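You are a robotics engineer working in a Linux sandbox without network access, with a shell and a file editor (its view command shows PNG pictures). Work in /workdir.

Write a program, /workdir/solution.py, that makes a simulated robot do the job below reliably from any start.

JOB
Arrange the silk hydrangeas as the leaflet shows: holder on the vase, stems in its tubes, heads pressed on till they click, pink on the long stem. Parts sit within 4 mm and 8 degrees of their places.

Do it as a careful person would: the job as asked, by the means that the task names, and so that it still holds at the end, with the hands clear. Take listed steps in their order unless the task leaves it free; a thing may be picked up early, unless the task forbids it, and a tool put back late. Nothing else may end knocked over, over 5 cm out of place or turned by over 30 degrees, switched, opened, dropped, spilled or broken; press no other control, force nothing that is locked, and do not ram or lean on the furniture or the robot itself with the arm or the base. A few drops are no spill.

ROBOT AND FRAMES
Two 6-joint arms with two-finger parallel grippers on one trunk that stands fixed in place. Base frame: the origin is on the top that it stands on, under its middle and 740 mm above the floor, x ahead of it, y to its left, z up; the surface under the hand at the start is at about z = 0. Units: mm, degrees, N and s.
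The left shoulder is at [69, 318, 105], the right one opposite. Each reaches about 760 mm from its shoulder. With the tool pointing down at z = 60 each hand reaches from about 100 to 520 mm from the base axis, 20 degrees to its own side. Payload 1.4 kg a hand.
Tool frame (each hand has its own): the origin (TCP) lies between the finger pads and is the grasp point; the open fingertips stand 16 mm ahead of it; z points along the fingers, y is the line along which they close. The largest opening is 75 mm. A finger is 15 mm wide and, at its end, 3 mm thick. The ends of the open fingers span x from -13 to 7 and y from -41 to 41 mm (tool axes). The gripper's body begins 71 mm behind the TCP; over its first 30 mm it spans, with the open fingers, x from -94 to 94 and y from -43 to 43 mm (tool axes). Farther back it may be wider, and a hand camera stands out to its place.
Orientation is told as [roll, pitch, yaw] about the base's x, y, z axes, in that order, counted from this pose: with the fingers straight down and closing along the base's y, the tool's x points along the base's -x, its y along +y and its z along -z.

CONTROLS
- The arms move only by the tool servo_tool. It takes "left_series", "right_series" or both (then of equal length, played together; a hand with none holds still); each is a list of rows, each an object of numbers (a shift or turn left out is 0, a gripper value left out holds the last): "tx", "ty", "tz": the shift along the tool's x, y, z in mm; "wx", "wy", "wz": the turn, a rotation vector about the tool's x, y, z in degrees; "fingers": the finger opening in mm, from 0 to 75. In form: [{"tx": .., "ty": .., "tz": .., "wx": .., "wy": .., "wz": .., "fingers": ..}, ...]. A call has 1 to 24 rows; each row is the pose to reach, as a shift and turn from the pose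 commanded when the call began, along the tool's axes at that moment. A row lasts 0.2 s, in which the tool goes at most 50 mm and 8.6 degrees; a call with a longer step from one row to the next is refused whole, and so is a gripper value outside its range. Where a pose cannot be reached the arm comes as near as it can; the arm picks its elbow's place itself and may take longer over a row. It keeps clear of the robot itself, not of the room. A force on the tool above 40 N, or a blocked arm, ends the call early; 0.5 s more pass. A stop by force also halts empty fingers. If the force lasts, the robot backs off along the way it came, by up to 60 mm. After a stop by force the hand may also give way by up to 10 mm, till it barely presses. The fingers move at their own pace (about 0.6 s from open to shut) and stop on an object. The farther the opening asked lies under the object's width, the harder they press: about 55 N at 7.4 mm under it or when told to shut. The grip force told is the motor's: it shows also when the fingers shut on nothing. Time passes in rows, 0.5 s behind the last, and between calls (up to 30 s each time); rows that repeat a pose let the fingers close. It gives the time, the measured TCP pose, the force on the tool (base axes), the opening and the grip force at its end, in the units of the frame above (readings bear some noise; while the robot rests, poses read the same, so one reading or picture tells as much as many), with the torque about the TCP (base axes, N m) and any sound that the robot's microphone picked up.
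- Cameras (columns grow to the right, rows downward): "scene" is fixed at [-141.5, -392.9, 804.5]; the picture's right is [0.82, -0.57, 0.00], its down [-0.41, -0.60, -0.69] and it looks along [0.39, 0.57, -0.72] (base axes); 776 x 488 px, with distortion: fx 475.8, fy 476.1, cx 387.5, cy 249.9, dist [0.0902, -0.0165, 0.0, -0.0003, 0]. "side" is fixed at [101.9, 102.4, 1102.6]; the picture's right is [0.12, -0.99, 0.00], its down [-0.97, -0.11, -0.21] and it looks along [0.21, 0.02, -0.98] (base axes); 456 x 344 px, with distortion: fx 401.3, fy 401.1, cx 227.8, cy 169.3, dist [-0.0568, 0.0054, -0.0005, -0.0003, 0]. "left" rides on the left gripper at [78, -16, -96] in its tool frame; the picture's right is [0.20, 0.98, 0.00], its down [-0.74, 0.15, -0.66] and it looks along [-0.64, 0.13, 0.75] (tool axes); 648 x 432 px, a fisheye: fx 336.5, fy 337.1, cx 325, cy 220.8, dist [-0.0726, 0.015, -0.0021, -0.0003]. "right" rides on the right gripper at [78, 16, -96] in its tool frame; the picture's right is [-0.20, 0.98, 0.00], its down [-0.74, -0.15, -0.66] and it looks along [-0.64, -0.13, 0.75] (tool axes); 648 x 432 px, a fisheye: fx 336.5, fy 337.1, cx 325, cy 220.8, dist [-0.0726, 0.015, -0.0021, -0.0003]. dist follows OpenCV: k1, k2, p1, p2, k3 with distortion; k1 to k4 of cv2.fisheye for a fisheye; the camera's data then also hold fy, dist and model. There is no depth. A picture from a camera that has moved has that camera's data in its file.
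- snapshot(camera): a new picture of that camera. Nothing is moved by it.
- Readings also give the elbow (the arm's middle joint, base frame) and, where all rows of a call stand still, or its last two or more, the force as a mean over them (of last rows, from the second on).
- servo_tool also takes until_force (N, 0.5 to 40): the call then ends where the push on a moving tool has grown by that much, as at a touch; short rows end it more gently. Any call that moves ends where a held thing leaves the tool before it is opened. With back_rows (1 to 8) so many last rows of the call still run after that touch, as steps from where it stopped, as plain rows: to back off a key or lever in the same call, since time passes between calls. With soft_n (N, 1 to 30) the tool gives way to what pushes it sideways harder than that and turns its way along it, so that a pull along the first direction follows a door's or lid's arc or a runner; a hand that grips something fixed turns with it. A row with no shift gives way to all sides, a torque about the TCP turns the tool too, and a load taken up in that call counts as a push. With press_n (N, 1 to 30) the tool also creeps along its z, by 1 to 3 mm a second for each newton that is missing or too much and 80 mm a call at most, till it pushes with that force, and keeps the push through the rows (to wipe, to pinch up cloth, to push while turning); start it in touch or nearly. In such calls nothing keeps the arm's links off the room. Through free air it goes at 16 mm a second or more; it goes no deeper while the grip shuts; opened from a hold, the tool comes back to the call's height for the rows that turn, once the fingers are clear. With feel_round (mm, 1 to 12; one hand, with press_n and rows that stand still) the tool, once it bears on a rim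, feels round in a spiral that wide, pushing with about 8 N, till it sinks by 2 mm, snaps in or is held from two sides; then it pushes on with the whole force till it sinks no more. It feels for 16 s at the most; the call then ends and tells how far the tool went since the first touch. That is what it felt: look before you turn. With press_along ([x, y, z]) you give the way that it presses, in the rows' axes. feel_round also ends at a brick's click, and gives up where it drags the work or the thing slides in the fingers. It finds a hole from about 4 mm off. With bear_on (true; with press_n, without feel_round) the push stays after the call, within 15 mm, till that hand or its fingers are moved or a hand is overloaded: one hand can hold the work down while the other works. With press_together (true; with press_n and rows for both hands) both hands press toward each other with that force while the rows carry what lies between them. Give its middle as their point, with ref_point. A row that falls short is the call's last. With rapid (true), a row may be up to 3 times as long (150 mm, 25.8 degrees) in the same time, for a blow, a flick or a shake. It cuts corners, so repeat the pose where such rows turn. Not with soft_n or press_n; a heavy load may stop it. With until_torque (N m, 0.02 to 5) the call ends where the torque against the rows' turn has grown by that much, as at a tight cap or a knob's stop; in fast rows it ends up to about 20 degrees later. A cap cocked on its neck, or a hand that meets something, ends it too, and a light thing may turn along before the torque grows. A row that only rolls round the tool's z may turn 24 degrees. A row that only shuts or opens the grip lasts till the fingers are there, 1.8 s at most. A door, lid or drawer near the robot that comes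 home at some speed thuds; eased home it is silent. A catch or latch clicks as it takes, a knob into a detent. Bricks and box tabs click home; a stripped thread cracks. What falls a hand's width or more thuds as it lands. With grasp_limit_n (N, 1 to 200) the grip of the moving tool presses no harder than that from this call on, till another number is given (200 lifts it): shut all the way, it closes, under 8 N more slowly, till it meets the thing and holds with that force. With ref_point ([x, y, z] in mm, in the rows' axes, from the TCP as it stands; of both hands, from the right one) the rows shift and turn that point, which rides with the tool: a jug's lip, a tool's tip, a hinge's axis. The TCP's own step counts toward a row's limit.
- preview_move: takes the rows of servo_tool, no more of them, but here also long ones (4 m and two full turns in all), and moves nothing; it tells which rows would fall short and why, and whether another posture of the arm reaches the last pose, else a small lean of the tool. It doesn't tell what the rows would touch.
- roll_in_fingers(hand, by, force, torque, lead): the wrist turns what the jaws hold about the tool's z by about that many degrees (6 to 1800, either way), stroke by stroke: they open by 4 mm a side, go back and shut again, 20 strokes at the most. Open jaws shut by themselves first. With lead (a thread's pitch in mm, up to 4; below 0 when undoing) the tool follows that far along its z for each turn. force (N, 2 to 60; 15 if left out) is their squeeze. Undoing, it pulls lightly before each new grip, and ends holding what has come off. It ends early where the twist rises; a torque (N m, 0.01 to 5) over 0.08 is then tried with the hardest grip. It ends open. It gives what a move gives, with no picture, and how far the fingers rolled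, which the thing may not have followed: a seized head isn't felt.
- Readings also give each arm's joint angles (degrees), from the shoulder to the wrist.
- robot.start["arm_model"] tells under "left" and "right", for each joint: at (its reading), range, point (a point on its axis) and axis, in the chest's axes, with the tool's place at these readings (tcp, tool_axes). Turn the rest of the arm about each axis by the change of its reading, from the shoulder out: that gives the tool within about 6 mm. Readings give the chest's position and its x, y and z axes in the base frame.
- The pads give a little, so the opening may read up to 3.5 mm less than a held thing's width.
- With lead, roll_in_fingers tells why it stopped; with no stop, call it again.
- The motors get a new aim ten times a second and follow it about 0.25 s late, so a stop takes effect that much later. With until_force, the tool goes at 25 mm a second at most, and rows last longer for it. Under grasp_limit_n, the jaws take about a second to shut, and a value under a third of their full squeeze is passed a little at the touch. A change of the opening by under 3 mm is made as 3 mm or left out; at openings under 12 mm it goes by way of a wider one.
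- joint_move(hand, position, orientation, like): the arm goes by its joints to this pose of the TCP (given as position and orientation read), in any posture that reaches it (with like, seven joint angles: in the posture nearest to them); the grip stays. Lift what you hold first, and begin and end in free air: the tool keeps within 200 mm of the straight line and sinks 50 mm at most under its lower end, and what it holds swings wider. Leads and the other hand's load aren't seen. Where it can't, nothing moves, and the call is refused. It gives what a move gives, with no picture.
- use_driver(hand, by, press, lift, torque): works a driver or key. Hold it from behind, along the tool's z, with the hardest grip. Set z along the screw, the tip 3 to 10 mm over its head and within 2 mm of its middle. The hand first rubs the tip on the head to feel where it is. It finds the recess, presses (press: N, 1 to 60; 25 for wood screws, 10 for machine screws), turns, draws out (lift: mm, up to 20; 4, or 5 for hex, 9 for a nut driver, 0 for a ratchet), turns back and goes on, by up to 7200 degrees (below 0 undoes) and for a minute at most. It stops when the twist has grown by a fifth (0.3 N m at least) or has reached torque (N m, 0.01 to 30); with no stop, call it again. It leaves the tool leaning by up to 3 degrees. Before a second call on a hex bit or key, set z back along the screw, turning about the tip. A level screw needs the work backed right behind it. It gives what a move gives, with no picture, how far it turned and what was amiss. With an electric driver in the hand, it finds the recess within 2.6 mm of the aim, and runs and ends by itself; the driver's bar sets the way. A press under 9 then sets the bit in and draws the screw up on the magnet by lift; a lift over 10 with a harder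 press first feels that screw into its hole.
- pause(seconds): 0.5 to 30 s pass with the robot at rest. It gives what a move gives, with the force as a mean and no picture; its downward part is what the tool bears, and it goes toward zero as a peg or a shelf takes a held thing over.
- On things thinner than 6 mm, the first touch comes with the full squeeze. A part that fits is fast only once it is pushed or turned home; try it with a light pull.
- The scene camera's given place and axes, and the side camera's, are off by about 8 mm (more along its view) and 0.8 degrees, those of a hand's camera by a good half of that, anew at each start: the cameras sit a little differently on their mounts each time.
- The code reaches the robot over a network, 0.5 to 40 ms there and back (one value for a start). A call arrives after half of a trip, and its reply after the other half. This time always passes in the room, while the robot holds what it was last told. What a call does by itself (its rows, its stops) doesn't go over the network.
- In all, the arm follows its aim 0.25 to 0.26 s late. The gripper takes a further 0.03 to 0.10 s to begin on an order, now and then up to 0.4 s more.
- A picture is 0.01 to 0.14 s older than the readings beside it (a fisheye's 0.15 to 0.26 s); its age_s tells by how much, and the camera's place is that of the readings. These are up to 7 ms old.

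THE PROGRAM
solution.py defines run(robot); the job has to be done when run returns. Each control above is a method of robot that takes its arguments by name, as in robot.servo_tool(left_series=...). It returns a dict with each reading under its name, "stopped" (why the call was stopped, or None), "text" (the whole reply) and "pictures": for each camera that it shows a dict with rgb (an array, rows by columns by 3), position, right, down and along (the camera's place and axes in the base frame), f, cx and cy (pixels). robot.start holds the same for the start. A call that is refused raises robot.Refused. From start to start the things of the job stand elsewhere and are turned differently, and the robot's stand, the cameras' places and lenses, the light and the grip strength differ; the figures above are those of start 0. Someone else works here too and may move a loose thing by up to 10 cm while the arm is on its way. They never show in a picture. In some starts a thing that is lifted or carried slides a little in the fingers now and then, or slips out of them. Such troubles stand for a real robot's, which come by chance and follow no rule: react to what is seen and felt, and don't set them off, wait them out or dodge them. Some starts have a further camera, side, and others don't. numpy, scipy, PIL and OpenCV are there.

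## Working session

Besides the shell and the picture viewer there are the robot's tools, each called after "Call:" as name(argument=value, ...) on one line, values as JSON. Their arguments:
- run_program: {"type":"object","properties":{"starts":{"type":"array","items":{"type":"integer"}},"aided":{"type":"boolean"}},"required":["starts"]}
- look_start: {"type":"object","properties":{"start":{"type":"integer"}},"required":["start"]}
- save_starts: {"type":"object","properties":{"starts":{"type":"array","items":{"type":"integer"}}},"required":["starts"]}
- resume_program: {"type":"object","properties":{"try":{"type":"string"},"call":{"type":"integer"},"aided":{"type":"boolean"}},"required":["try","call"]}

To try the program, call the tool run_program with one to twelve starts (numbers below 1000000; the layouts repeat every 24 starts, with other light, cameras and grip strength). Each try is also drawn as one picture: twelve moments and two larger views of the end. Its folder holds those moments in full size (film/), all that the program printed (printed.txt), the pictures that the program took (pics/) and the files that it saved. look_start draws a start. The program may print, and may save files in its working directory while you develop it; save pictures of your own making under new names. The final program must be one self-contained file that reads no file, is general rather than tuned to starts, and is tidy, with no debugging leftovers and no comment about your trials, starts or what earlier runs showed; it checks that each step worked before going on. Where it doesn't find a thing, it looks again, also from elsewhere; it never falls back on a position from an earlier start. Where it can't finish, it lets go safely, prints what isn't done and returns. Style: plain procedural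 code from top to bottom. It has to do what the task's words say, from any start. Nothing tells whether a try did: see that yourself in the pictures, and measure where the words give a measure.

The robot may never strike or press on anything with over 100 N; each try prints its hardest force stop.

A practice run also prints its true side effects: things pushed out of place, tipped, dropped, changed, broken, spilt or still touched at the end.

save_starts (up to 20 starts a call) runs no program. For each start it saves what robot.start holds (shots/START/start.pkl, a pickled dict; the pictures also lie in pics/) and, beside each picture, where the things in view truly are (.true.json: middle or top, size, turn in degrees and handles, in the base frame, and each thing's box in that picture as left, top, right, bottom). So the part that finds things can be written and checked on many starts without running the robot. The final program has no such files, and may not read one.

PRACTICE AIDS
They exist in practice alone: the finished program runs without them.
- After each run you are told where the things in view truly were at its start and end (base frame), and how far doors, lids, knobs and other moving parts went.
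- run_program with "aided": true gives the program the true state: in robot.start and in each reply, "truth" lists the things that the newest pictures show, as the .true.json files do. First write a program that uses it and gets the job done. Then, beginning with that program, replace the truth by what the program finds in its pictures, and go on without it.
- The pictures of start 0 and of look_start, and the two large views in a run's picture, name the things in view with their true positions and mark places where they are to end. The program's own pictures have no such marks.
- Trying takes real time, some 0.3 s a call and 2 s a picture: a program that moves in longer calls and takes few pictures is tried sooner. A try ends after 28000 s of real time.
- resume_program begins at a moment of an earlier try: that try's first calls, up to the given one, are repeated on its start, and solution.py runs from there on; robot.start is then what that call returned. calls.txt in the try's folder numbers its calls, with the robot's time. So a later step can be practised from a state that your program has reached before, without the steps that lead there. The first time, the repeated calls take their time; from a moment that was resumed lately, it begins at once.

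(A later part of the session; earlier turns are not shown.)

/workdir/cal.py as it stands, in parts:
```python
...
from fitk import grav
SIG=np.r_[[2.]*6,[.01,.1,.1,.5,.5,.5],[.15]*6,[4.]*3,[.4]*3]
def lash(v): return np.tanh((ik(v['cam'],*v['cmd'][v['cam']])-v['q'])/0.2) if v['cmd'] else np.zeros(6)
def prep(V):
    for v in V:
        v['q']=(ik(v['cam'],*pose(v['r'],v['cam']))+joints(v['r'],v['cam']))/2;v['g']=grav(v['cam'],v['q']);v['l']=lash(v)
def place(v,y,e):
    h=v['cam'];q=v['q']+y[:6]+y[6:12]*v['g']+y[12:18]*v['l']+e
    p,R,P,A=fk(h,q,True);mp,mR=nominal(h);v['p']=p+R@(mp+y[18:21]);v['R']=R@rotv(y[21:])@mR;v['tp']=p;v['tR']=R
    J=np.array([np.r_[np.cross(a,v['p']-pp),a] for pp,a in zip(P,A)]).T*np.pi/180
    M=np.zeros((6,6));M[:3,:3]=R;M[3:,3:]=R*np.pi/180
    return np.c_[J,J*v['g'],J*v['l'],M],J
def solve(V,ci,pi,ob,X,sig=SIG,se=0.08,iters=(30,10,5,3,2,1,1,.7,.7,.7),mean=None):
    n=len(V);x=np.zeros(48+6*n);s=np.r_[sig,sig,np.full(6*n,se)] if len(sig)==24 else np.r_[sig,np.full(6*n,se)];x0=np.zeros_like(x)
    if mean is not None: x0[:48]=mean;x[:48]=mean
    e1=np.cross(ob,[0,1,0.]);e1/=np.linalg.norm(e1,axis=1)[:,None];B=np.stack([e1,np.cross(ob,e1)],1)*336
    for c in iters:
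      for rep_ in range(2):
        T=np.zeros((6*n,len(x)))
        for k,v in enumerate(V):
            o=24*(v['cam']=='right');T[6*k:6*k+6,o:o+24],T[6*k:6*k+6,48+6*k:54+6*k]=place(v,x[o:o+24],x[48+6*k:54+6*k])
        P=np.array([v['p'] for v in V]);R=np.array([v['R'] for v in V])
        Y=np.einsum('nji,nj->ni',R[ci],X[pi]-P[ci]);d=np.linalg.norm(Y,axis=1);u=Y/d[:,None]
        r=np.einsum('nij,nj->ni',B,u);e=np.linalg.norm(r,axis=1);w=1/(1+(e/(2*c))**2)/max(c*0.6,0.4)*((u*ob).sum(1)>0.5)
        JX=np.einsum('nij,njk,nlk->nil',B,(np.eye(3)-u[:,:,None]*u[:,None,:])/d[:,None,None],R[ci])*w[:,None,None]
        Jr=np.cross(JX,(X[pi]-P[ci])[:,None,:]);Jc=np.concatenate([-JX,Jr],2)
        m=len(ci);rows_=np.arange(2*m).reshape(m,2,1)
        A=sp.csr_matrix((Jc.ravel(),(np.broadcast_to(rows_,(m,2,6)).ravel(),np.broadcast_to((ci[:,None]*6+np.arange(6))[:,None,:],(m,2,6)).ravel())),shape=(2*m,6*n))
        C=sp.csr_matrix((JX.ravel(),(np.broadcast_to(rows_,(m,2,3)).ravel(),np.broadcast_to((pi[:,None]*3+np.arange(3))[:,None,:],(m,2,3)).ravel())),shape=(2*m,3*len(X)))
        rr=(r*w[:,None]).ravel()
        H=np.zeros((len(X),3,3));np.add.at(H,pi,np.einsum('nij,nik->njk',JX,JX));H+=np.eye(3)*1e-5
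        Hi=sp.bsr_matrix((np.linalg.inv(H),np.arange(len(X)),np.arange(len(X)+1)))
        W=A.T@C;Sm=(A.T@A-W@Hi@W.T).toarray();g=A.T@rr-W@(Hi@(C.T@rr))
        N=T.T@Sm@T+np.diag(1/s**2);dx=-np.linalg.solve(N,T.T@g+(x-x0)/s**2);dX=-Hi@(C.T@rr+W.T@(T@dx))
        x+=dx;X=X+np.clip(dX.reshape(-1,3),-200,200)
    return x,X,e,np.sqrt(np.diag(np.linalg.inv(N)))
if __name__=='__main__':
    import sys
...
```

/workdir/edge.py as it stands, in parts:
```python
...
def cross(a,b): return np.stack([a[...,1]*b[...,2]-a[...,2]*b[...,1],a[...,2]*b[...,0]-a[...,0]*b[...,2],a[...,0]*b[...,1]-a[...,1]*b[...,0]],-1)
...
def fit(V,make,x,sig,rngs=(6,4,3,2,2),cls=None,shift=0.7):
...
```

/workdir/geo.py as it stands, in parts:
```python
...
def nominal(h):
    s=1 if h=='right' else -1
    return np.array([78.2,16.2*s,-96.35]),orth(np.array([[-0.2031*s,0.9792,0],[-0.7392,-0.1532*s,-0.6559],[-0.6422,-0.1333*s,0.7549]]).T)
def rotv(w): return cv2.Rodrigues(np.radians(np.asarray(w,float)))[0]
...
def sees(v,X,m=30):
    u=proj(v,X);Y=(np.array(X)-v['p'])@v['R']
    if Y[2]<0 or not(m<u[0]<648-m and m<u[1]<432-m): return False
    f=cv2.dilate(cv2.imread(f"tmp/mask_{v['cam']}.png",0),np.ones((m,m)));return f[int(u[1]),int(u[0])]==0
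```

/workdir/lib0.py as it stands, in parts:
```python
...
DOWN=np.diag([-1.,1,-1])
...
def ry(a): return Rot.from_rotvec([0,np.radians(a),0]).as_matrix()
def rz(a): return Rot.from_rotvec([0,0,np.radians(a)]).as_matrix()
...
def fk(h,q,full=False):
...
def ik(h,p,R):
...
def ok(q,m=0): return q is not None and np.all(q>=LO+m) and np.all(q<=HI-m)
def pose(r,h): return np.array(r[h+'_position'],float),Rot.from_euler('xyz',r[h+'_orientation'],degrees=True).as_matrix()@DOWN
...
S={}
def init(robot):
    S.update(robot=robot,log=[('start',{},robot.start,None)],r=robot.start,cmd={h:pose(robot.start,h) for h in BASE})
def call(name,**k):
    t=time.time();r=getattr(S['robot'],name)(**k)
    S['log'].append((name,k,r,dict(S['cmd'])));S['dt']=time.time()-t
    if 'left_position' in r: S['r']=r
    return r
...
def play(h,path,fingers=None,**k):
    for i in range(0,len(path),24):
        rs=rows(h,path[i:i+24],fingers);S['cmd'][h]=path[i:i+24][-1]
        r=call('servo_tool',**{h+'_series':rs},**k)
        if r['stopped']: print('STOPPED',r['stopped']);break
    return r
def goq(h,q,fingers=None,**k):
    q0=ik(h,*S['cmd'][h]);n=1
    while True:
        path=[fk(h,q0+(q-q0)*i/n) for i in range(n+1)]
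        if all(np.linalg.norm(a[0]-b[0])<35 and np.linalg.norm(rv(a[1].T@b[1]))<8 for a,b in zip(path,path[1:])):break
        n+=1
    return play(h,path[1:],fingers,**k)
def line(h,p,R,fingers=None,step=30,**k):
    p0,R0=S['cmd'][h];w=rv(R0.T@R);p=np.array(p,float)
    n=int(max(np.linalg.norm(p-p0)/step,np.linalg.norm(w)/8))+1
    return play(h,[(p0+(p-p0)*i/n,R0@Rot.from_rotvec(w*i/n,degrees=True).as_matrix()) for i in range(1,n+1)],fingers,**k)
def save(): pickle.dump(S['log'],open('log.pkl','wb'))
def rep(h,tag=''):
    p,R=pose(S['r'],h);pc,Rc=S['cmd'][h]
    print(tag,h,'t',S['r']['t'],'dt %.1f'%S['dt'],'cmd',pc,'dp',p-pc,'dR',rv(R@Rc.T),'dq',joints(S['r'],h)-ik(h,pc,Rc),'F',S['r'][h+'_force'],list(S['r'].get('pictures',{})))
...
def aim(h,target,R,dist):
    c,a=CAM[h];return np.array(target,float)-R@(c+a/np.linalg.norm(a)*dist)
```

View /workdir/tmp/a.png

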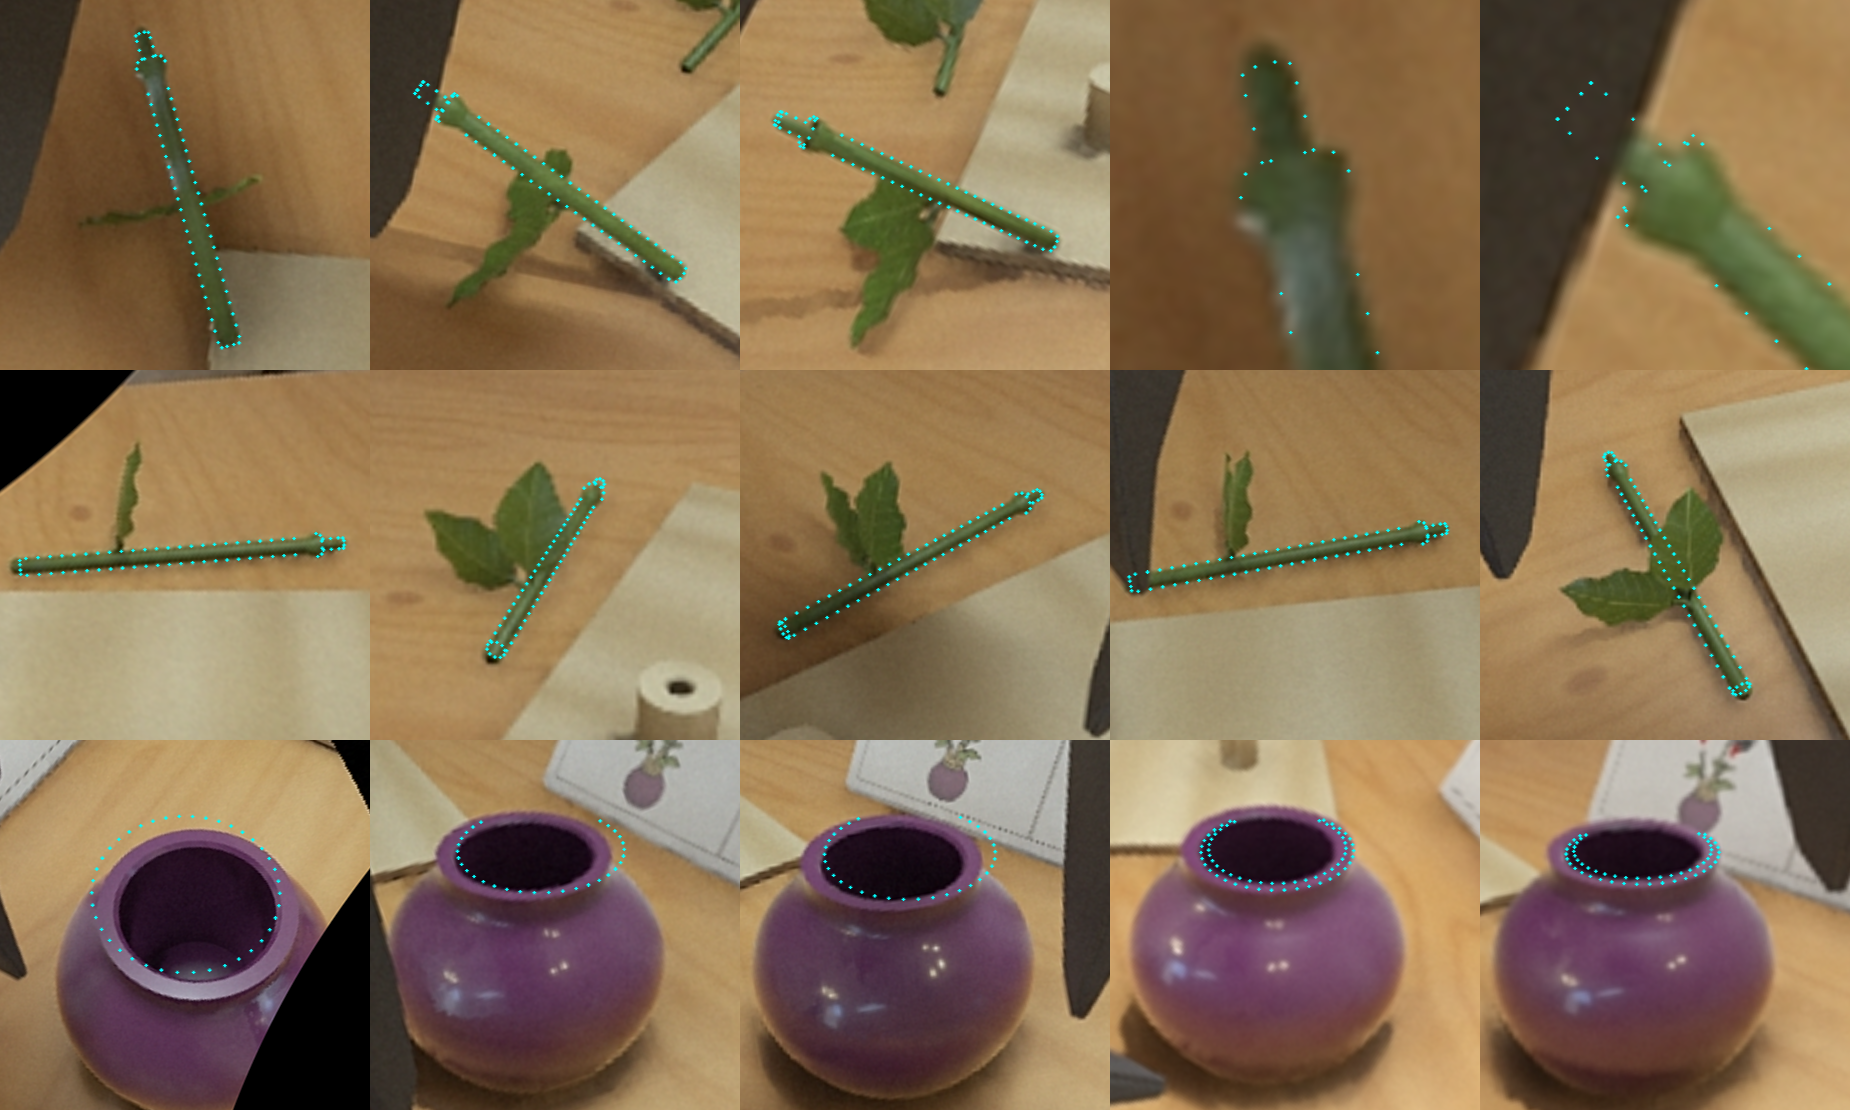

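```bash
cd /workdir; cat > cal2.py <<'E'
import cal,sys
from edge import *
src=open('cal.py').read().split("if __name__")[0]
src=src.replace("SIG=np.r_[[2.]*6,[.01,.1,.1,.5,.5,.5],[.15]*6,[4.]*3,[.4]*3]","SIG=np.r_[[2.]*6,[.01,.1,.1,.5,.5,.5],[.15]*6,[4.]*3,[.4]*3,[4.]*3,[.5,.5,.001]]")
src=src.replace("rotv(y[21:])","rotv(y[21:24])").replace("48","60").replace("24*(","30*(").replace("o+24","o+30").replace("len(sig)==24","len(sig)==30").replace("54+6","66+6")
src=src.replace("mp,mR=nominal(h);","Rb=rotv(y[27:30]);p=BASE[h]+y[24:27]+Rb@(p-BASE[h]);R=Rb@R;mp,mR=nominal(h);")
src=src.replace("return np.c_[J,J*v['g'],J*v['l'],M],J","Bm=np.eye(6);Bm[:3,3:]=np.cross(np.eye(3),v['p']-BASE[h]).T;Bm[:,3:]*=np.pi/180;return np.c_[J,J*v['g'],J*v['l'],M,Bm],J")
exec(src)
V,ci,pi,ob,X0,e,Sm=pickle.load(open('runs/005_start9/sfm.pkl','rb'));prep(V)
for name,sg in [('nobase',np.r_[SIG[:24],[.001]*6]),('trans',np.r_[SIG[:27],[.001]*3]),('both',SIG)]:
    x,X,e,sd=solve(V,ci,pi,ob,X0,sg)
    print(name,np.median(e),(e<1).mean(),'eps',x[60:].std());print(x[:60].reshape(10,6)[[0,1,3,4,5,6,8,9]]);print('sd',sd[24:30])
    def hold(x):
        c=x[:3];R=rotv([x[3],x[4],0])@rz(x[5]);z=R[:,2];rods=[(c-z*10,c-z*.7,29,0,40,40)]
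        for k in range(3):
            e=R@rz(120*k)[:,0];m=c+e*22+z*32.5;u=z*.956+e*.292;rods.append((m-u*36,m,6.9,10,0,14))
        return rods
    W=[V[k] for k in [80,79,76,71,70,81,69,58,68,63]]
    best=max((fit(W,hold,[*c,0,0,10],[5]*6,(8,6,4,3,2,1.5)) for c in [(231.5,-34,25.5),(235,-39,27.5)]),key=lambda r:r[2]);print('holder',best[0],best[2])
    for h in BASE:
      W=[v for v in V if sees(v,(370,207,80),40) and np.linalg.norm(v['p']-[370,207,80])<330 and v['cam']==h][:10]
      mk=lambda x:[(np.array(x[:3])-[0,0,.1],np.array(x[:3]),x[3],0,0,40),(np.array(x[:3])-[0,0,.1+x[5]],np.array(x[:3])-[0,0,x[5]],x[4],0,0,40)]
      import edge;hid=edge.hidden;edge.hidden=lambda r,e,P:np.zeros(len(P),bool)
      best=max((fit(W,mk,[*c,24,31,0],[5,5,5,1,1,.5],(8,6,4,3,2,1.5)) for c in [(363,211,77),(370,207,80),(366,214,77)]),key=lambda r:r[2]);print('vase',h,best[0],best[2]);edge.hidden=hid
E
time python3 cal2.py
```

```text
nobase 0.37720074538386456 0.7146446937821412 eps 0.05189583528920444
[[ 0.68  0.37 -0.34  2.5  -1.88 -0.75]
 [ 0.    0.06  0.1   0.53  1.2  -0.09]
 [-7.62  2.17  9.65 -0.13  0.02 -0.05]
 [ 0.   -0.   -0.   -0.    0.    0.  ]
 [ 1.69  0.63 -0.44 -0.72  0.6  -0.68]
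 [ 0.    0.04  0.03  0.43  0.45  0.14]
 [ 0.78  0.77  6.65  0.23  0.14 -0.04]
 [-0.    0.    0.    0.   -0.    0.  ]]
sd [0. 0. 0. 0. 0. 0.]
holder [231.52 -34.15  25.33   0.45   0.5    9.91] 0.7661725067385444
vase left [361.68 214.73  75.45  24.32  30.86  -1.43] 0.9042690815006468
vase right [361.94 214.39  75.55  24.03  30.79  -1.13] 0.92875
trans 0.3767922838575726 0.7152290790088827 eps 0.04814049814960094
[[ 0.68  0.17 -0.    2.72 -1.89 -0.61]
 [ 0.    0.05  0.02  0.52  1.24  0.02]
 [-8.12  2.46  9.83 -0.13  0.02 -0.05]
 [ 0.82 -1.77  0.79 -0.    0.    0.  ]
 [ 1.45  0.42 -0.43 -0.4   0.63 -0.74]
 [ 0.    0.04 -0.01  0.45  0.36  0.2 ]
 [ 0.73  0.72  5.87  0.24  0.12 -0.04]
 [-0.81  1.73 -0.77  0.   -0.    0.  ]]
sd [3.27 2.64 2.65 0.   0.   0.  ]
holder [231.57 -34.04  27.13   0.44   0.45   9.72] 0.7634770889487871
vase left [361.87 213.48  77.87  24.26  30.79  -1.42] 0.906856403622251
vase right [362.16 213.38  77.93  23.99  30.73  -1.12] 0.9375
both 0.3762874608581671 0.714177185600748 eps 0.041373162429994066
[[ 0.68 -0.23 -0.05  2.75 -1.85 -0.54]
 [ 0.    0.05  0.02  0.35  0.81  0.09]
 [-7.94  2.45  9.12 -0.12 -0.1  -0.06]
 [ 0.8  -1.7  -0.24 -0.01  0.42  0.  ]
 [ 1.41  0.71 -0.36 -0.41  0.55 -0.74]
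 [ 0.    0.04 -0.01  0.47  0.7   0.09]
 [ 0.77  0.79  5.9   0.23  0.15 -0.01]
 [-0.8   1.68  0.25  0.05 -0.42  0.  ]]
sd [3.27 2.64 3.   0.29 0.33 0.  ]
holder [231.5  -34.4   27.8    0.28   0.35   9.67] 0.7628032345013477
vase left [361.99 213.37  78.09  24.26  30.8   -1.43] 0.9120310478654593
vase right [362.34 213.33  78.02  24.    30.74  -1.14] 0.935
real	0m13.292s
user	0m19.868s
sys	0m0.240s
```

```bash
cd /workdir; cat > solution.py <<'E'
import sys; sys.path.insert(0,'/workdir')
from lib0 import *
def hold(h,n=5,**k): return play(h,[S['cmd'][h]]*n,**k)
def chk(r):
    for l in r['text'].split('\n'):
        if 'reach' in l or 'sound' in l: print('!!',l)
def run(robot):
    init(robot);rng=np.random.default_rng(1)
    line('left',[370,300,150],DOWN);line('right',[370,-300,150],DOWN)
    for h,az in (('left',-60),('right',60)):
        chk(goq(h,np.array([az*0.6,-5,100,80,0,0.])))
        for w in (75,55,35,15,0):
            hold(h,8,fingers=w);print(h,w,S['r'][h+'_gripper_width'],S['r'][h+'_grasp_force']);call('snapshot',camera=h)
        hold(h,5,fingers=75);chk(goq(h,np.array([0,-5,100,70,0,0.])))
    h='left';q=np.array([0,10,85,50,0,0.]);goq(h,q);hold(h)
    print('FRICTION')
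    for d in [.3]*7+[-.3]*10+[.15]*16:
        q=q+d;play(h,[fk(h,q)]*3);print(d,ik(h,*pose(S['r'],h))-q,S['r']['left_force'])
    print('PRESS')
    for tl in (0,50):
        R=rz(-55)@ry(-tl)@DOWN;p=np.array([230.,80,0]) if tl==0 else np.array([290.,60,0])
        chk(goq(h,ik(h,p+[0,0,140],R),fingers=0));chk(line(h,p+[0,0,40],R,step=15))
        for z in (30,24,18,12,6,0,-6,-12,-20,-28):
            r=line(h,p+[0,0,z],R,step=3);chk(r);r=hold(h,3);rep(h,z);print('    T',r['left_ft_torque'])
            if r['stopped'] or np.linalg.norm(r['left_force'])>26:break
        chk(line(h,p+[0,0,150],R,step=15))
    print('GRIPPER')
    R=rz(-50)@ry(-40)@DOWN;p=np.array([300,90,190.])
    rq=None
    for roll,w in ((0,75),(90,75),(-90,10),(45,10)):
        chk(goq('left',ik('left',p+R@[0,0,0],R@rz(roll)),fingers=w));hold('left')
        for tq in ([45,-20,105,50,0,0],[75,-15,95,55,-10,0],[25,5,85,55,25,30]):
            chk(goq('right',np.array(tq,float)));hold('right');call('snapshot',camera='right')
        call('snapshot',camera='scene')
    goq('left',np.array([0,-5,100,70,0,0.]))
    print('HEAD')
    for tgt,az,tl,d in (((395,-43,35),37,45,230),((395,-43,35),20,50,190),((380,-167,35),5,45,200)):
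        R=rz(az)@ry(-tl)@DOWN;p=aim('right',tgt,R,d);p[2]=135;q=ik('right',p,R);print(p,q)
        if ok(q): chk(goq('right',q));hold('right');call('snapshot',camera='right')
    save()
E
```

```text
(no output)
```

Call:
run_program(starts=[9], aided=true)

```text
start 9: the program ran to its end; ended at 214 s after 167 calls; force stops 1, the hardest at 40 N; side effects: none; picture: runs/006_start9/film.png
truly, at the start (base frame, mm): posy vase middle [370.0, 207.0, 40.0], turned -108.0 degrees; stem holder middle [235.0, -39.0, 35.0], turned 158.0 degrees; long flower stem middle [417.0, 617.0, 21.0], turned 86.0 degrees; short flower stem middle [235.0, 622.0, 20.0], turned 101.0 degrees; short flower stem middle [223.0, 379.0, 24.0], turned 62.0 degrees; hydrangea head middle [261.0, -153.0, 56.0], turned -97.0 degrees; hydrangea head middle [395.0, -43.0, 56.0], turned -97.0 degrees; hydrangea head middle [380.0, -167.0, 56.0], turned -97.0 degrees; parts board middle [343.0, 466.0, 17.0], turned -102.0 degrees; parts board middle [329.0, -95.0, 15.0], turned -97.0 degrees; leaflet middle [615.0, 163.0, 133.0], turned -90.0 degrees
truly, at the end (base frame, mm): posy vase middle [370.0, 207.0, 40.0], turned -108.0 degrees; stem holder middle [235.0, -39.0, 35.0], turned 158.0 degrees; long flower stem middle [417.0, 617.0, 21.0], turned 86.0 degrees; short flower stem middle [235.0, 622.0, 20.0], turned 101.0 degrees; short flower stem middle [223.0, 379.0, 24.0], turned 62.0 degrees; hydrangea head middle [261.0, -153.0, 56.0], turned -97.0 degrees; hydrangea head middle [395.0, -43.0, 56.0], turned -97.0 degrees; hydrangea head middle [380.0, -167.0, 56.0], turned -97.0 degrees; parts board middle [329.0, -95.0, 15.0], turned -97.0 degrees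; parts board middle [343.0, 466.0, 17.0], turned -102.0 degrees; leaflet middle [615.0, 163.0, 133.0], turned -90.0 degrees
06]
-20 left t 100.9 dt 0.9 cmd [230.  80. -20.] dp [-0.6 -4.3 33.7] dR [-1.24 -0.5   0.4 ] dq [-0.33 -4.08 -3.36  6.24  0.4  -0.73] F [0.4, -1.7, 23.4] []
    T [0.04, 0.04, 0.02]
-28 left t 103.1 dt 1.0 cmd [230.  80. -28.] dp [-1.5 -2.5 40.3] dR [-0.99 -0.33  0.4 ] dq [-0.23 -5.04 -3.85  7.79  0.4  -0.63] F [0.3, -0.9, 27.5] []
    T [0.0, 0.0, 0.01]
30 left t 112.4 dt 0.9 cmd [290.  60.  30.] dp [ 1.2 -0.8  4.7] dR [-0.01 -0.16  0.55] dq [-0.27 -0.57 -0.75  1.24 -0.62 -0.39] F [-0.4, -1.1, 3.6] []
    T [0.06, 0.02, 0.01]
24 left t 114.6 dt 0.8 cmd [290.  60.  24.] dp [ 1.5 -1.   4.7] dR [-0.01 -0.16  0.55] dq [-0.27 -0.48 -0.77  1.08 -0.62 -0.39] F [-0.4, 0.2, 3.3] []
    T [0.08, 0.04, 0.07]
18 left t 116.9 dt 0.9 cmd [290.  60.  18.] dp [ 0.8 -0.9  7.1] dR [ 0.07 -0.11  0.55] dq [-0.27 -1.16 -1.06  2.15 -0.72 -0.49] F [-2.8, 2.7, 9.4] []
    T [0.17, 0.14, 0.09]
12 left t 119.1 dt 0.9 cmd [290.  60.  12.] dp [ 0.7 -0.7 12.6] dR [-0.25 -0.17  0.4 ] dq [-0.17 -2.41 -1.42  3.35 -0.42 -0.39] F [-7.8, 8.0, 17.7] []
    T [0.29, 0.21, 0.1]
6 left t 121.3 dt 0.8 cmd [290.  60.   6.] dp [ 3.  -3.8 18.4] dR [-1.44 -1.09  0.18] dq [-0.07 -3.13 -1.34  2.59 -0.02 -0.39] F [-9.4, 9.6, 18.5] []
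    T [0.27, 0.19, 0.07]
STOPPED stopped in row 3 (left hand): the force on the tool passed its limit at 40 N (the readings are from after the stop); the commanded pose is now the measured one
0 left t 123.8 dt 0.8 cmd [290.  60.   0.] dp [ 6.4 -4.9 25.6] dR [-2.06 -2.12  0.5 ] dq [ 0.03 -4.21 -1.72  2.86 -0.22 -0.39] F [-0.4, 1.4, 1.8] []
    T [0.01, -0.03, 0.0]
-6 left t 126.1 dt 1.0 cmd [290.  60.  -6.] dp [ 7.4 -5.7 31.1] dR [-2.27 -2.34  0.48] dq [ 0.03 -5.37 -2.27  4.27 -0.22 -0.39] F [-3.6, 3.8, 7.3] []
    T [0.12, 0.08, -0.04]
-12 left t 128.3 dt 0.9 cmd [290.  60. -12.] dp [ 9.7 -8.1 36.7] dR [-3.05 -3.15  0.41] dq [ 0.03 -6.2  -2.37  4.   -0.22 -0.39] F [-4.1, 6.0, 10.4] []
    T [0.2, 0.11, 0.0]
-20 left t 130.6 dt 0.9 cmd [290.  60. -20.] dp [11.3 -9.9 44.1] dR [-3.87 -3.91  0.35] dq [ 0.03 -7.65 -2.52  4.59 -0.12 -0.39] F [-7.2, 8.7, 20.8] []
    T [1.74, 1.43, -0.15]
-28 left t 132.8 dt 0.9 cmd [290.  60. -28.] dp [10.6 -9.3 48.1] dR [-3.43 -3.48  0.39] dq [ 0.03 -9.21 -3.08  7.31 -0.22 -0.39] F [-10.1, 14.9, 33.1] []
    T [2.42, 2.02, -0.23]
GRIPPER
HEAD
[303.25 -94.52 135.  ] [ 41.37 -20.35 127.85  27.59   3.09   3.1 ]
[331.19 -56.82 135.  ] [ 49.61 -10.45 122.79  21.64  22.24  20.07]
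[ 304.77 -163.4   135.  ] [ 39.13 -25.81 130.01  36.18  23.38  25.61]
```

```bash
cd /workdir && ls -la && ls runs && wc -l *.py && cat runs/006_start9/printed.txt | head -150
```

```text
total 96
drwxr-xr-x  8 agent agent 4096 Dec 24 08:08 .
drwxr-xr-x 22 root  root  4096 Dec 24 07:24 ..
drwxr-xr-x  2 agent agent 4096 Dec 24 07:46 __pycache__
-rw-r--r--  1 agent agent 3303 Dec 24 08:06 cal.py
-rw-r--r--  1 agent agent 2086 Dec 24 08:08 cal2.py
-rw-r--r--  1 agent agent 4292 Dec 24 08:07 edge.py
-rw-r--r--  1 agent agent 2649 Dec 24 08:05 fing.py
-rw-r--r--  1 agent agent 2190 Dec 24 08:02 fitk.py
-rw-r--r--  1 agent agent 1014 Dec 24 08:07 g_holder.py
-rw-r--r--  1 agent agent 2648 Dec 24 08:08 g_stem.py
-rw-r--r--  1 agent agent 2972 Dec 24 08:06 geo.py
-rw-r--r--  1 agent agent  766 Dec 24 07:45 kin0.py
-rw-r--r--  1 agent agent 3784 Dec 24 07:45 lib0.py
drwxr-xr-x  2 agent agent 4096 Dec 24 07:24 pics
drwxr-xr-x  6 agent agent 4096 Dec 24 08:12 runs
-rw-r--r--  1 agent agent 4835 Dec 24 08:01 sfm.py
drwxr-xr-x 26 agent agent 4096 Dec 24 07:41 shots
-rw-r--r--  1 agent agent 2157 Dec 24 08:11 solution.py
drwxr-xr-x  3 agent agent 4096 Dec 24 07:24 start0
-rw-r--r--  1 agent agent  610 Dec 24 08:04 t1.py
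drwxr-xr-x  2 agent agent 4096 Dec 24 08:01 tmp
-rw-r--r--  1 agent agent  818 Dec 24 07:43 tools.py
003_start9
004_start9
005_start9
006_start9
   47 cal.py
   24 cal2.py
   64 edge.py
   44 fing.py
   32 fitk.py
   16 g_holder.py
   35 g_stem.py
   53 geo.py
   17 kin0.py
   78 lib0.py
   83 sfm.py
   40 solution.py
   12 t1.py
   16 tools.py
  561 total
left 75 75.1 0.2
left 55 55.1 0.1
left 35 35.1 0.0
left 15 15.2 0.1
left 0 0.0 44.7
right 75 75.1 0.0
right 55 55.1 0.0
right 35 35.1 0.1
right 15 15.2 0.1
right 0 0.0 44.7
FRICTION
0.3 [-0.37 -0.86  0.69  0.47 -0.06  0.06] [-4.7, -0.4, -3.6]
0.3 [-0.57 -0.7   0.2   0.3  -0.36 -0.24] [-3.3, -1.1, -1.8]
0.3 [-0.34 -0.74  0.03 -0.09 -0.49 -0.43] [-3.9, -0.5, -1.8]
0.3 [-0.29 -0.94 -0.4  -0.25 -0.56 -0.52] [0.3, -1.4, 1.6]
0.3 [-0.49 -0.95 -0.37 -0.68 -0.81 -0.74] [-0.4, -0.1, 1.4]
0.3 [-0.51 -1.08 -0.33 -0.88 -0.82 -0.87] [-0.2, -0.5, 2.6]
0.3 [-0.33 -0.93 -0.1  -0.73 -0.4  -0.57] [-2.7, -1.2, 0.0]
-0.3 [-0.17 -0.63  0.1  -0.34 -0.12 -0.31] [0.5, -1.2, 0.2]
-0.3 [ 0.03 -0.33  0.41 -0.04  0.18 -0.01] [-2.0, 0.7, -1.1]
-0.3 [ 0.19 -0.05  0.56  0.21  0.31  0.16] [-4.6, 0.2, -2.4]
-0.3 [0.32 0.24 0.57 0.52 0.63 0.49] [-2.9, 1.2, -3.0]
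-0.3 [0.27 0.56 0.77 0.79 0.66 0.66] [-2.9, 1.1, -2.2]
-0.3 [0.29 0.89 0.5  1.12 0.53 0.88] [-2.3, 0.8, -2.6]
-0.3 [0.12 1.07 0.9  1.03 0.28 0.44] [-0.2, 1.1, -2.8]
-0.3 [0.36 1.12 0.93 0.76 0.6  0.6 ] [1.7, 1.1, -0.3]
-0.3 [0.3  1.23 0.78 0.69 0.7  0.6 ] [2.2, 0.9, -1.0]
-0.3 [0.27 1.45 0.49 0.86 0.49 0.46] [3.0, 1.3, -1.3]
0.15 [0.16 0.77 0.49 0.1  0.3  0.27] [1.1, 0.2, -1.6]
0.15 [0.04 0.69 0.24 0.08 0.17 0.15] [0.3, -0.4, -1.3]
0.15 [-0.06  0.49  0.13 -0.18  0.05  0.04] [3.2, 0.6, 0.8]
0.15 [-0.02  0.42 -0.06 -0.26  0.05 -0.04] [1.1, -0.1, 0.9]
0.15 [-0.2   0.2   0.02 -0.47 -0.21 -0.22] [1.3, -0.6, 1.0]
0.15 [-0.24  0.08 -0.21 -0.57 -0.26 -0.36] [2.5, 0.5, 1.5]
0.15 [-0.4   0.02 -0.46 -0.6  -0.46 -0.44] [0.2, -1.1, 1.0]
0.15 [-0.22 -0.23 -0.19 -0.88 -0.33 -0.48] [2.9, 0.2, 3.2]
0.15 [-0.31 -0.38 -0.23 -0.84 -0.48 -0.5 ] [-0.4, -0.8, 0.1]
0.15 [-0.3  -0.46 -0.5  -0.83 -0.58 -0.43] [0.8, -0.7, 2.3]
0.15 [-0.23 -0.71 -0.21 -1.13 -0.42 -0.57] [1.8, -1.3, 2.8]
0.15 [-0.28 -0.81 -0.34 -0.85 -0.62 -0.63] [-0.2, -1.1, 0.6]
0.15 [-0.46 -0.91 -0.54 -0.5  -0.79 -0.81] [-0.7, -0.9, 1.6]
0.15 [-0.48 -0.88 -0.55 -0.57 -0.91 -0.76] [-0.5, -0.6, 0.6]
0.15 [-0.47 -1.07 -0.23 -0.74 -0.89 -0.95] [-2.1, -0.5, 0.7]
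0.15 [-0.27 -0.98 -0.23 -0.68 -0.6  -0.55] [-1.7, -0.7, 1.0]
PRESS
30 left t 83.0 dt 0.9 cmd [230.  80.  30.] dp [-0.8 -3.8  5.8] dR [-0.88 -0.14  0.5 ] dq [-0.23 -0.67 -0.74  0.61  0.4  -0.73] F [0.1, 0.8, 2.5] []
    T [0.01, 0.09, 0.05]
24 left t 85.2 dt 1.7 cmd [230.  80.  24.] dp [-1.1 -3.3  6.1] dR [-0.97 -0.19  0.4 ] dq [-0.23 -0.86 -0.49  0.44  0.4  -0.63] F [-0.6, -0.4, 2.2] []
    T [0.0, 0.09, 0.02]
18 left t 87.5 dt 0.7 cmd [230.  80.  18.] dp [-1.1 -3.6  5.6] dR [-0.97 -0.19  0.4 ] dq [-0.33 -0.87 -0.4   0.37  0.4  -0.73] F [-1.1, 0.0, 2.2] []
    T [-0.01, 0.08, 0.02]
12 left t 89.7 dt 0.8 cmd [230.  80.  12.] dp [-0.4 -3.4  6.2] dR [-0.97 -0.19  0.5 ] dq [-0.23 -0.91 -0.58  0.49  0.4  -0.63] F [-0.6, 0.0, 2.2] []
    T [-0.02, 0.07, 0.06]
6 left t 91.9 dt 0.9 cmd [230.  80.   6.] dp [-0.4 -4.   9.2] dR [-0.97 -0.19  0.5 ] dq [-0.23 -1.08 -1.04  1.22  0.4  -0.63] F [0.1, -2.7, 6.0] []
    T [0.04, 0.02, 0.07]
0 left t 94.2 dt 0.9 cmd [230.  80.   0.] dp [-0.5 -4.1 14.8] dR [-0.97 -0.19  0.4 ] dq [-0.23 -1.68 -1.76  2.44  0.4  -0.63] F [-0.2, -0.9, 9.4] []
    T [0.03, 0.07, 0.01]
-6 left t 96.4 dt 1.6 cmd [230.  80.  -6.] dp [-1.  -4.4 20.7] dR [-0.97 -0.19  0.4 ] dq [-0.33 -2.31 -2.36  3.66  0.4  -0.73] F [1.6, -2.0, 14.1] []
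    T [0.02, 0.07, 0.01]
-12 left t 98.7 dt 1.0 cmd [230.  80. -12.] dp [-0.7 -4.1 26.3] dR [-1.07 -0.39  0.4 ] dq [-0.23 -3.06 -2.82  4.68  0.4  -0.73] F [0.9, -2.4, 18.4] []
    T [0.03, 0.06, 0.06]
-20 left t 100.9 dt 0.9 cmd [230.  80. -20.] dp [-0.6 -4.3 33.7] dR [-1.24 -0.5   0.4 ] dq [-0.33 -4.08 -3.36  6.24  0.4  -0.73] F [0.4, -1.7, 23.4] []
    T [0.04, 0.04, 0.02]
-28 left t 103.1 dt 1.0 cmd [230.  80. -28.] dp [-1.5 -2.5 40.3] dR [-0.99 -0.33  0.4 ] dq [-0.23 -5.04 -3.85  7.79  0.4  -0.63] F [0.3, -0.9, 27.5] []
    T [0.0, 0.0, 0.01]
30 left t 112.4 dt 0.9 cmd [290.  60.  30.] dp [ 1.2 -0.8  4.7] dR [-0.01 -0.16  0.55] dq [-0.27 -0.57 -0.75  1.24 -0.62 -0.39] F [-0.4, -1.1, 3.6] []
    T [0.06, 0.02, 0.01]
24 left t 114.6 dt 0.8 cmd [290.  60.  24.] dp [ 1.5 -1.   4.7] dR [-0.01 -0.16  0.55] dq [-0.27 -0.48 -0.77  1.08 -0.62 -0.39] F [-0.4, 0.2, 3.3] []
    T [0.08, 0.04, 0.07]
18 left t 116.9 dt 0.9 cmd [290.  60.  18.] dp [ 0.8 -0.9  7.1] dR [ 0.07 -0.11  0.55] dq [-0.27 -1.16 -1.06  2.15 -0.72 -0.49] F [-2.8, 2.7, 9.4] []
    T [0.17, 0.14, 0.09]
12 left t 119.1 dt 0.9 cmd [290.  60.  12.] dp [ 0.7 -0.7 12.6] dR [-0.25 -0.17  0.4 ] dq [-0.17 -2.41 -1.42  3.35 -0.42 -0.39] F [-7.8, 8.0, 17.7] []
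    T [0.29, 0.21, 0.1]
6 left t 121.3 dt 0.8 cmd [290.  60.   6.] dp [ 3.  -3.8 18.4] dR [-1.44 -1.09  0.18] dq [-0.07 -3.13 -1.34  2.59 -0.02 -0.39] F [-9.4, 9.6, 18.5] []
    T [0.27, 0.19, 0.07]
STOPPED stopped in row 3 (left hand): the force on the tool passed its limit at 40 N (the readings are from after the stop); the commanded pose is now the measured one
0 left t 123.8 dt 0.8 cmd [290.  60.   0.] dp [ 6.4 -4.9 25.6] dR [-2.06 -2.12  0.5 ] dq [ 0.03 -4.21 -1.72  2.86 -0.22 -0.39] F [-0.4, 1.4, 1.8] []
    T [0.01, -0.03, 0.0]
-6 left t 126.1 dt 1.0 cmd [290.  60.  -6.] dp [ 7.4 -5.7 31.1] dR [-2.27 -2.34  0.48] dq [ 0.03 -5.37 -2.27  4.27 -0.22 -0.39] F [-3.6, 3.8, 7.3] []
    T [0.12, 0.08, -0.04]
-12 left t 128.3 dt 0.9 cmd [290.  60. -12.] dp [ 9.7 -8.1 36.7] dR [-3.05 -3.15  0.41] dq [ 0.03 -6.2  -2.37  4.   -0.22 -0.39] F [-4.1, 6.0, 10.4] []
    T [0.2, 0.11, 0.0]
-20 left t 130.6 dt 0.9 cmd [290.  60. -20.] dp [11.3 -9.9 44.1] dR [-3.87 -3.91  0.35] dq [ 0.03 -7.65 -2.52  4.59 -0.12 -0.39] F [-7.2, 8.7, 20.8] []
    T [1.74, 1.43, -0.15]
-28 left t 132.8 dt 0.9 cmd [290.  60. -28.] dp [10.6 -9.3 48.1] dR [-3.43 -3.48  0.39] dq [ 0.03 -9.21 -3.08  7.31 -0.22 -0.39] F [-10.1, 14.9, 33.1] []
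    T [2.42, 2.02, -0.23]
GRIPPER
HEAD
[303.25 -94.52 135.  ] [ 41.37 -20.35 127.85  27.59   3.09   3.1 ]
[331.19 -56.82 135.  ] [ 49.61 -10.45 122.79  21.64  22.24  20.07]
[ 304.77 -163.4   135.  ] [ 39.13 -25.81 130.01  36.18  23.38  25.61]
```

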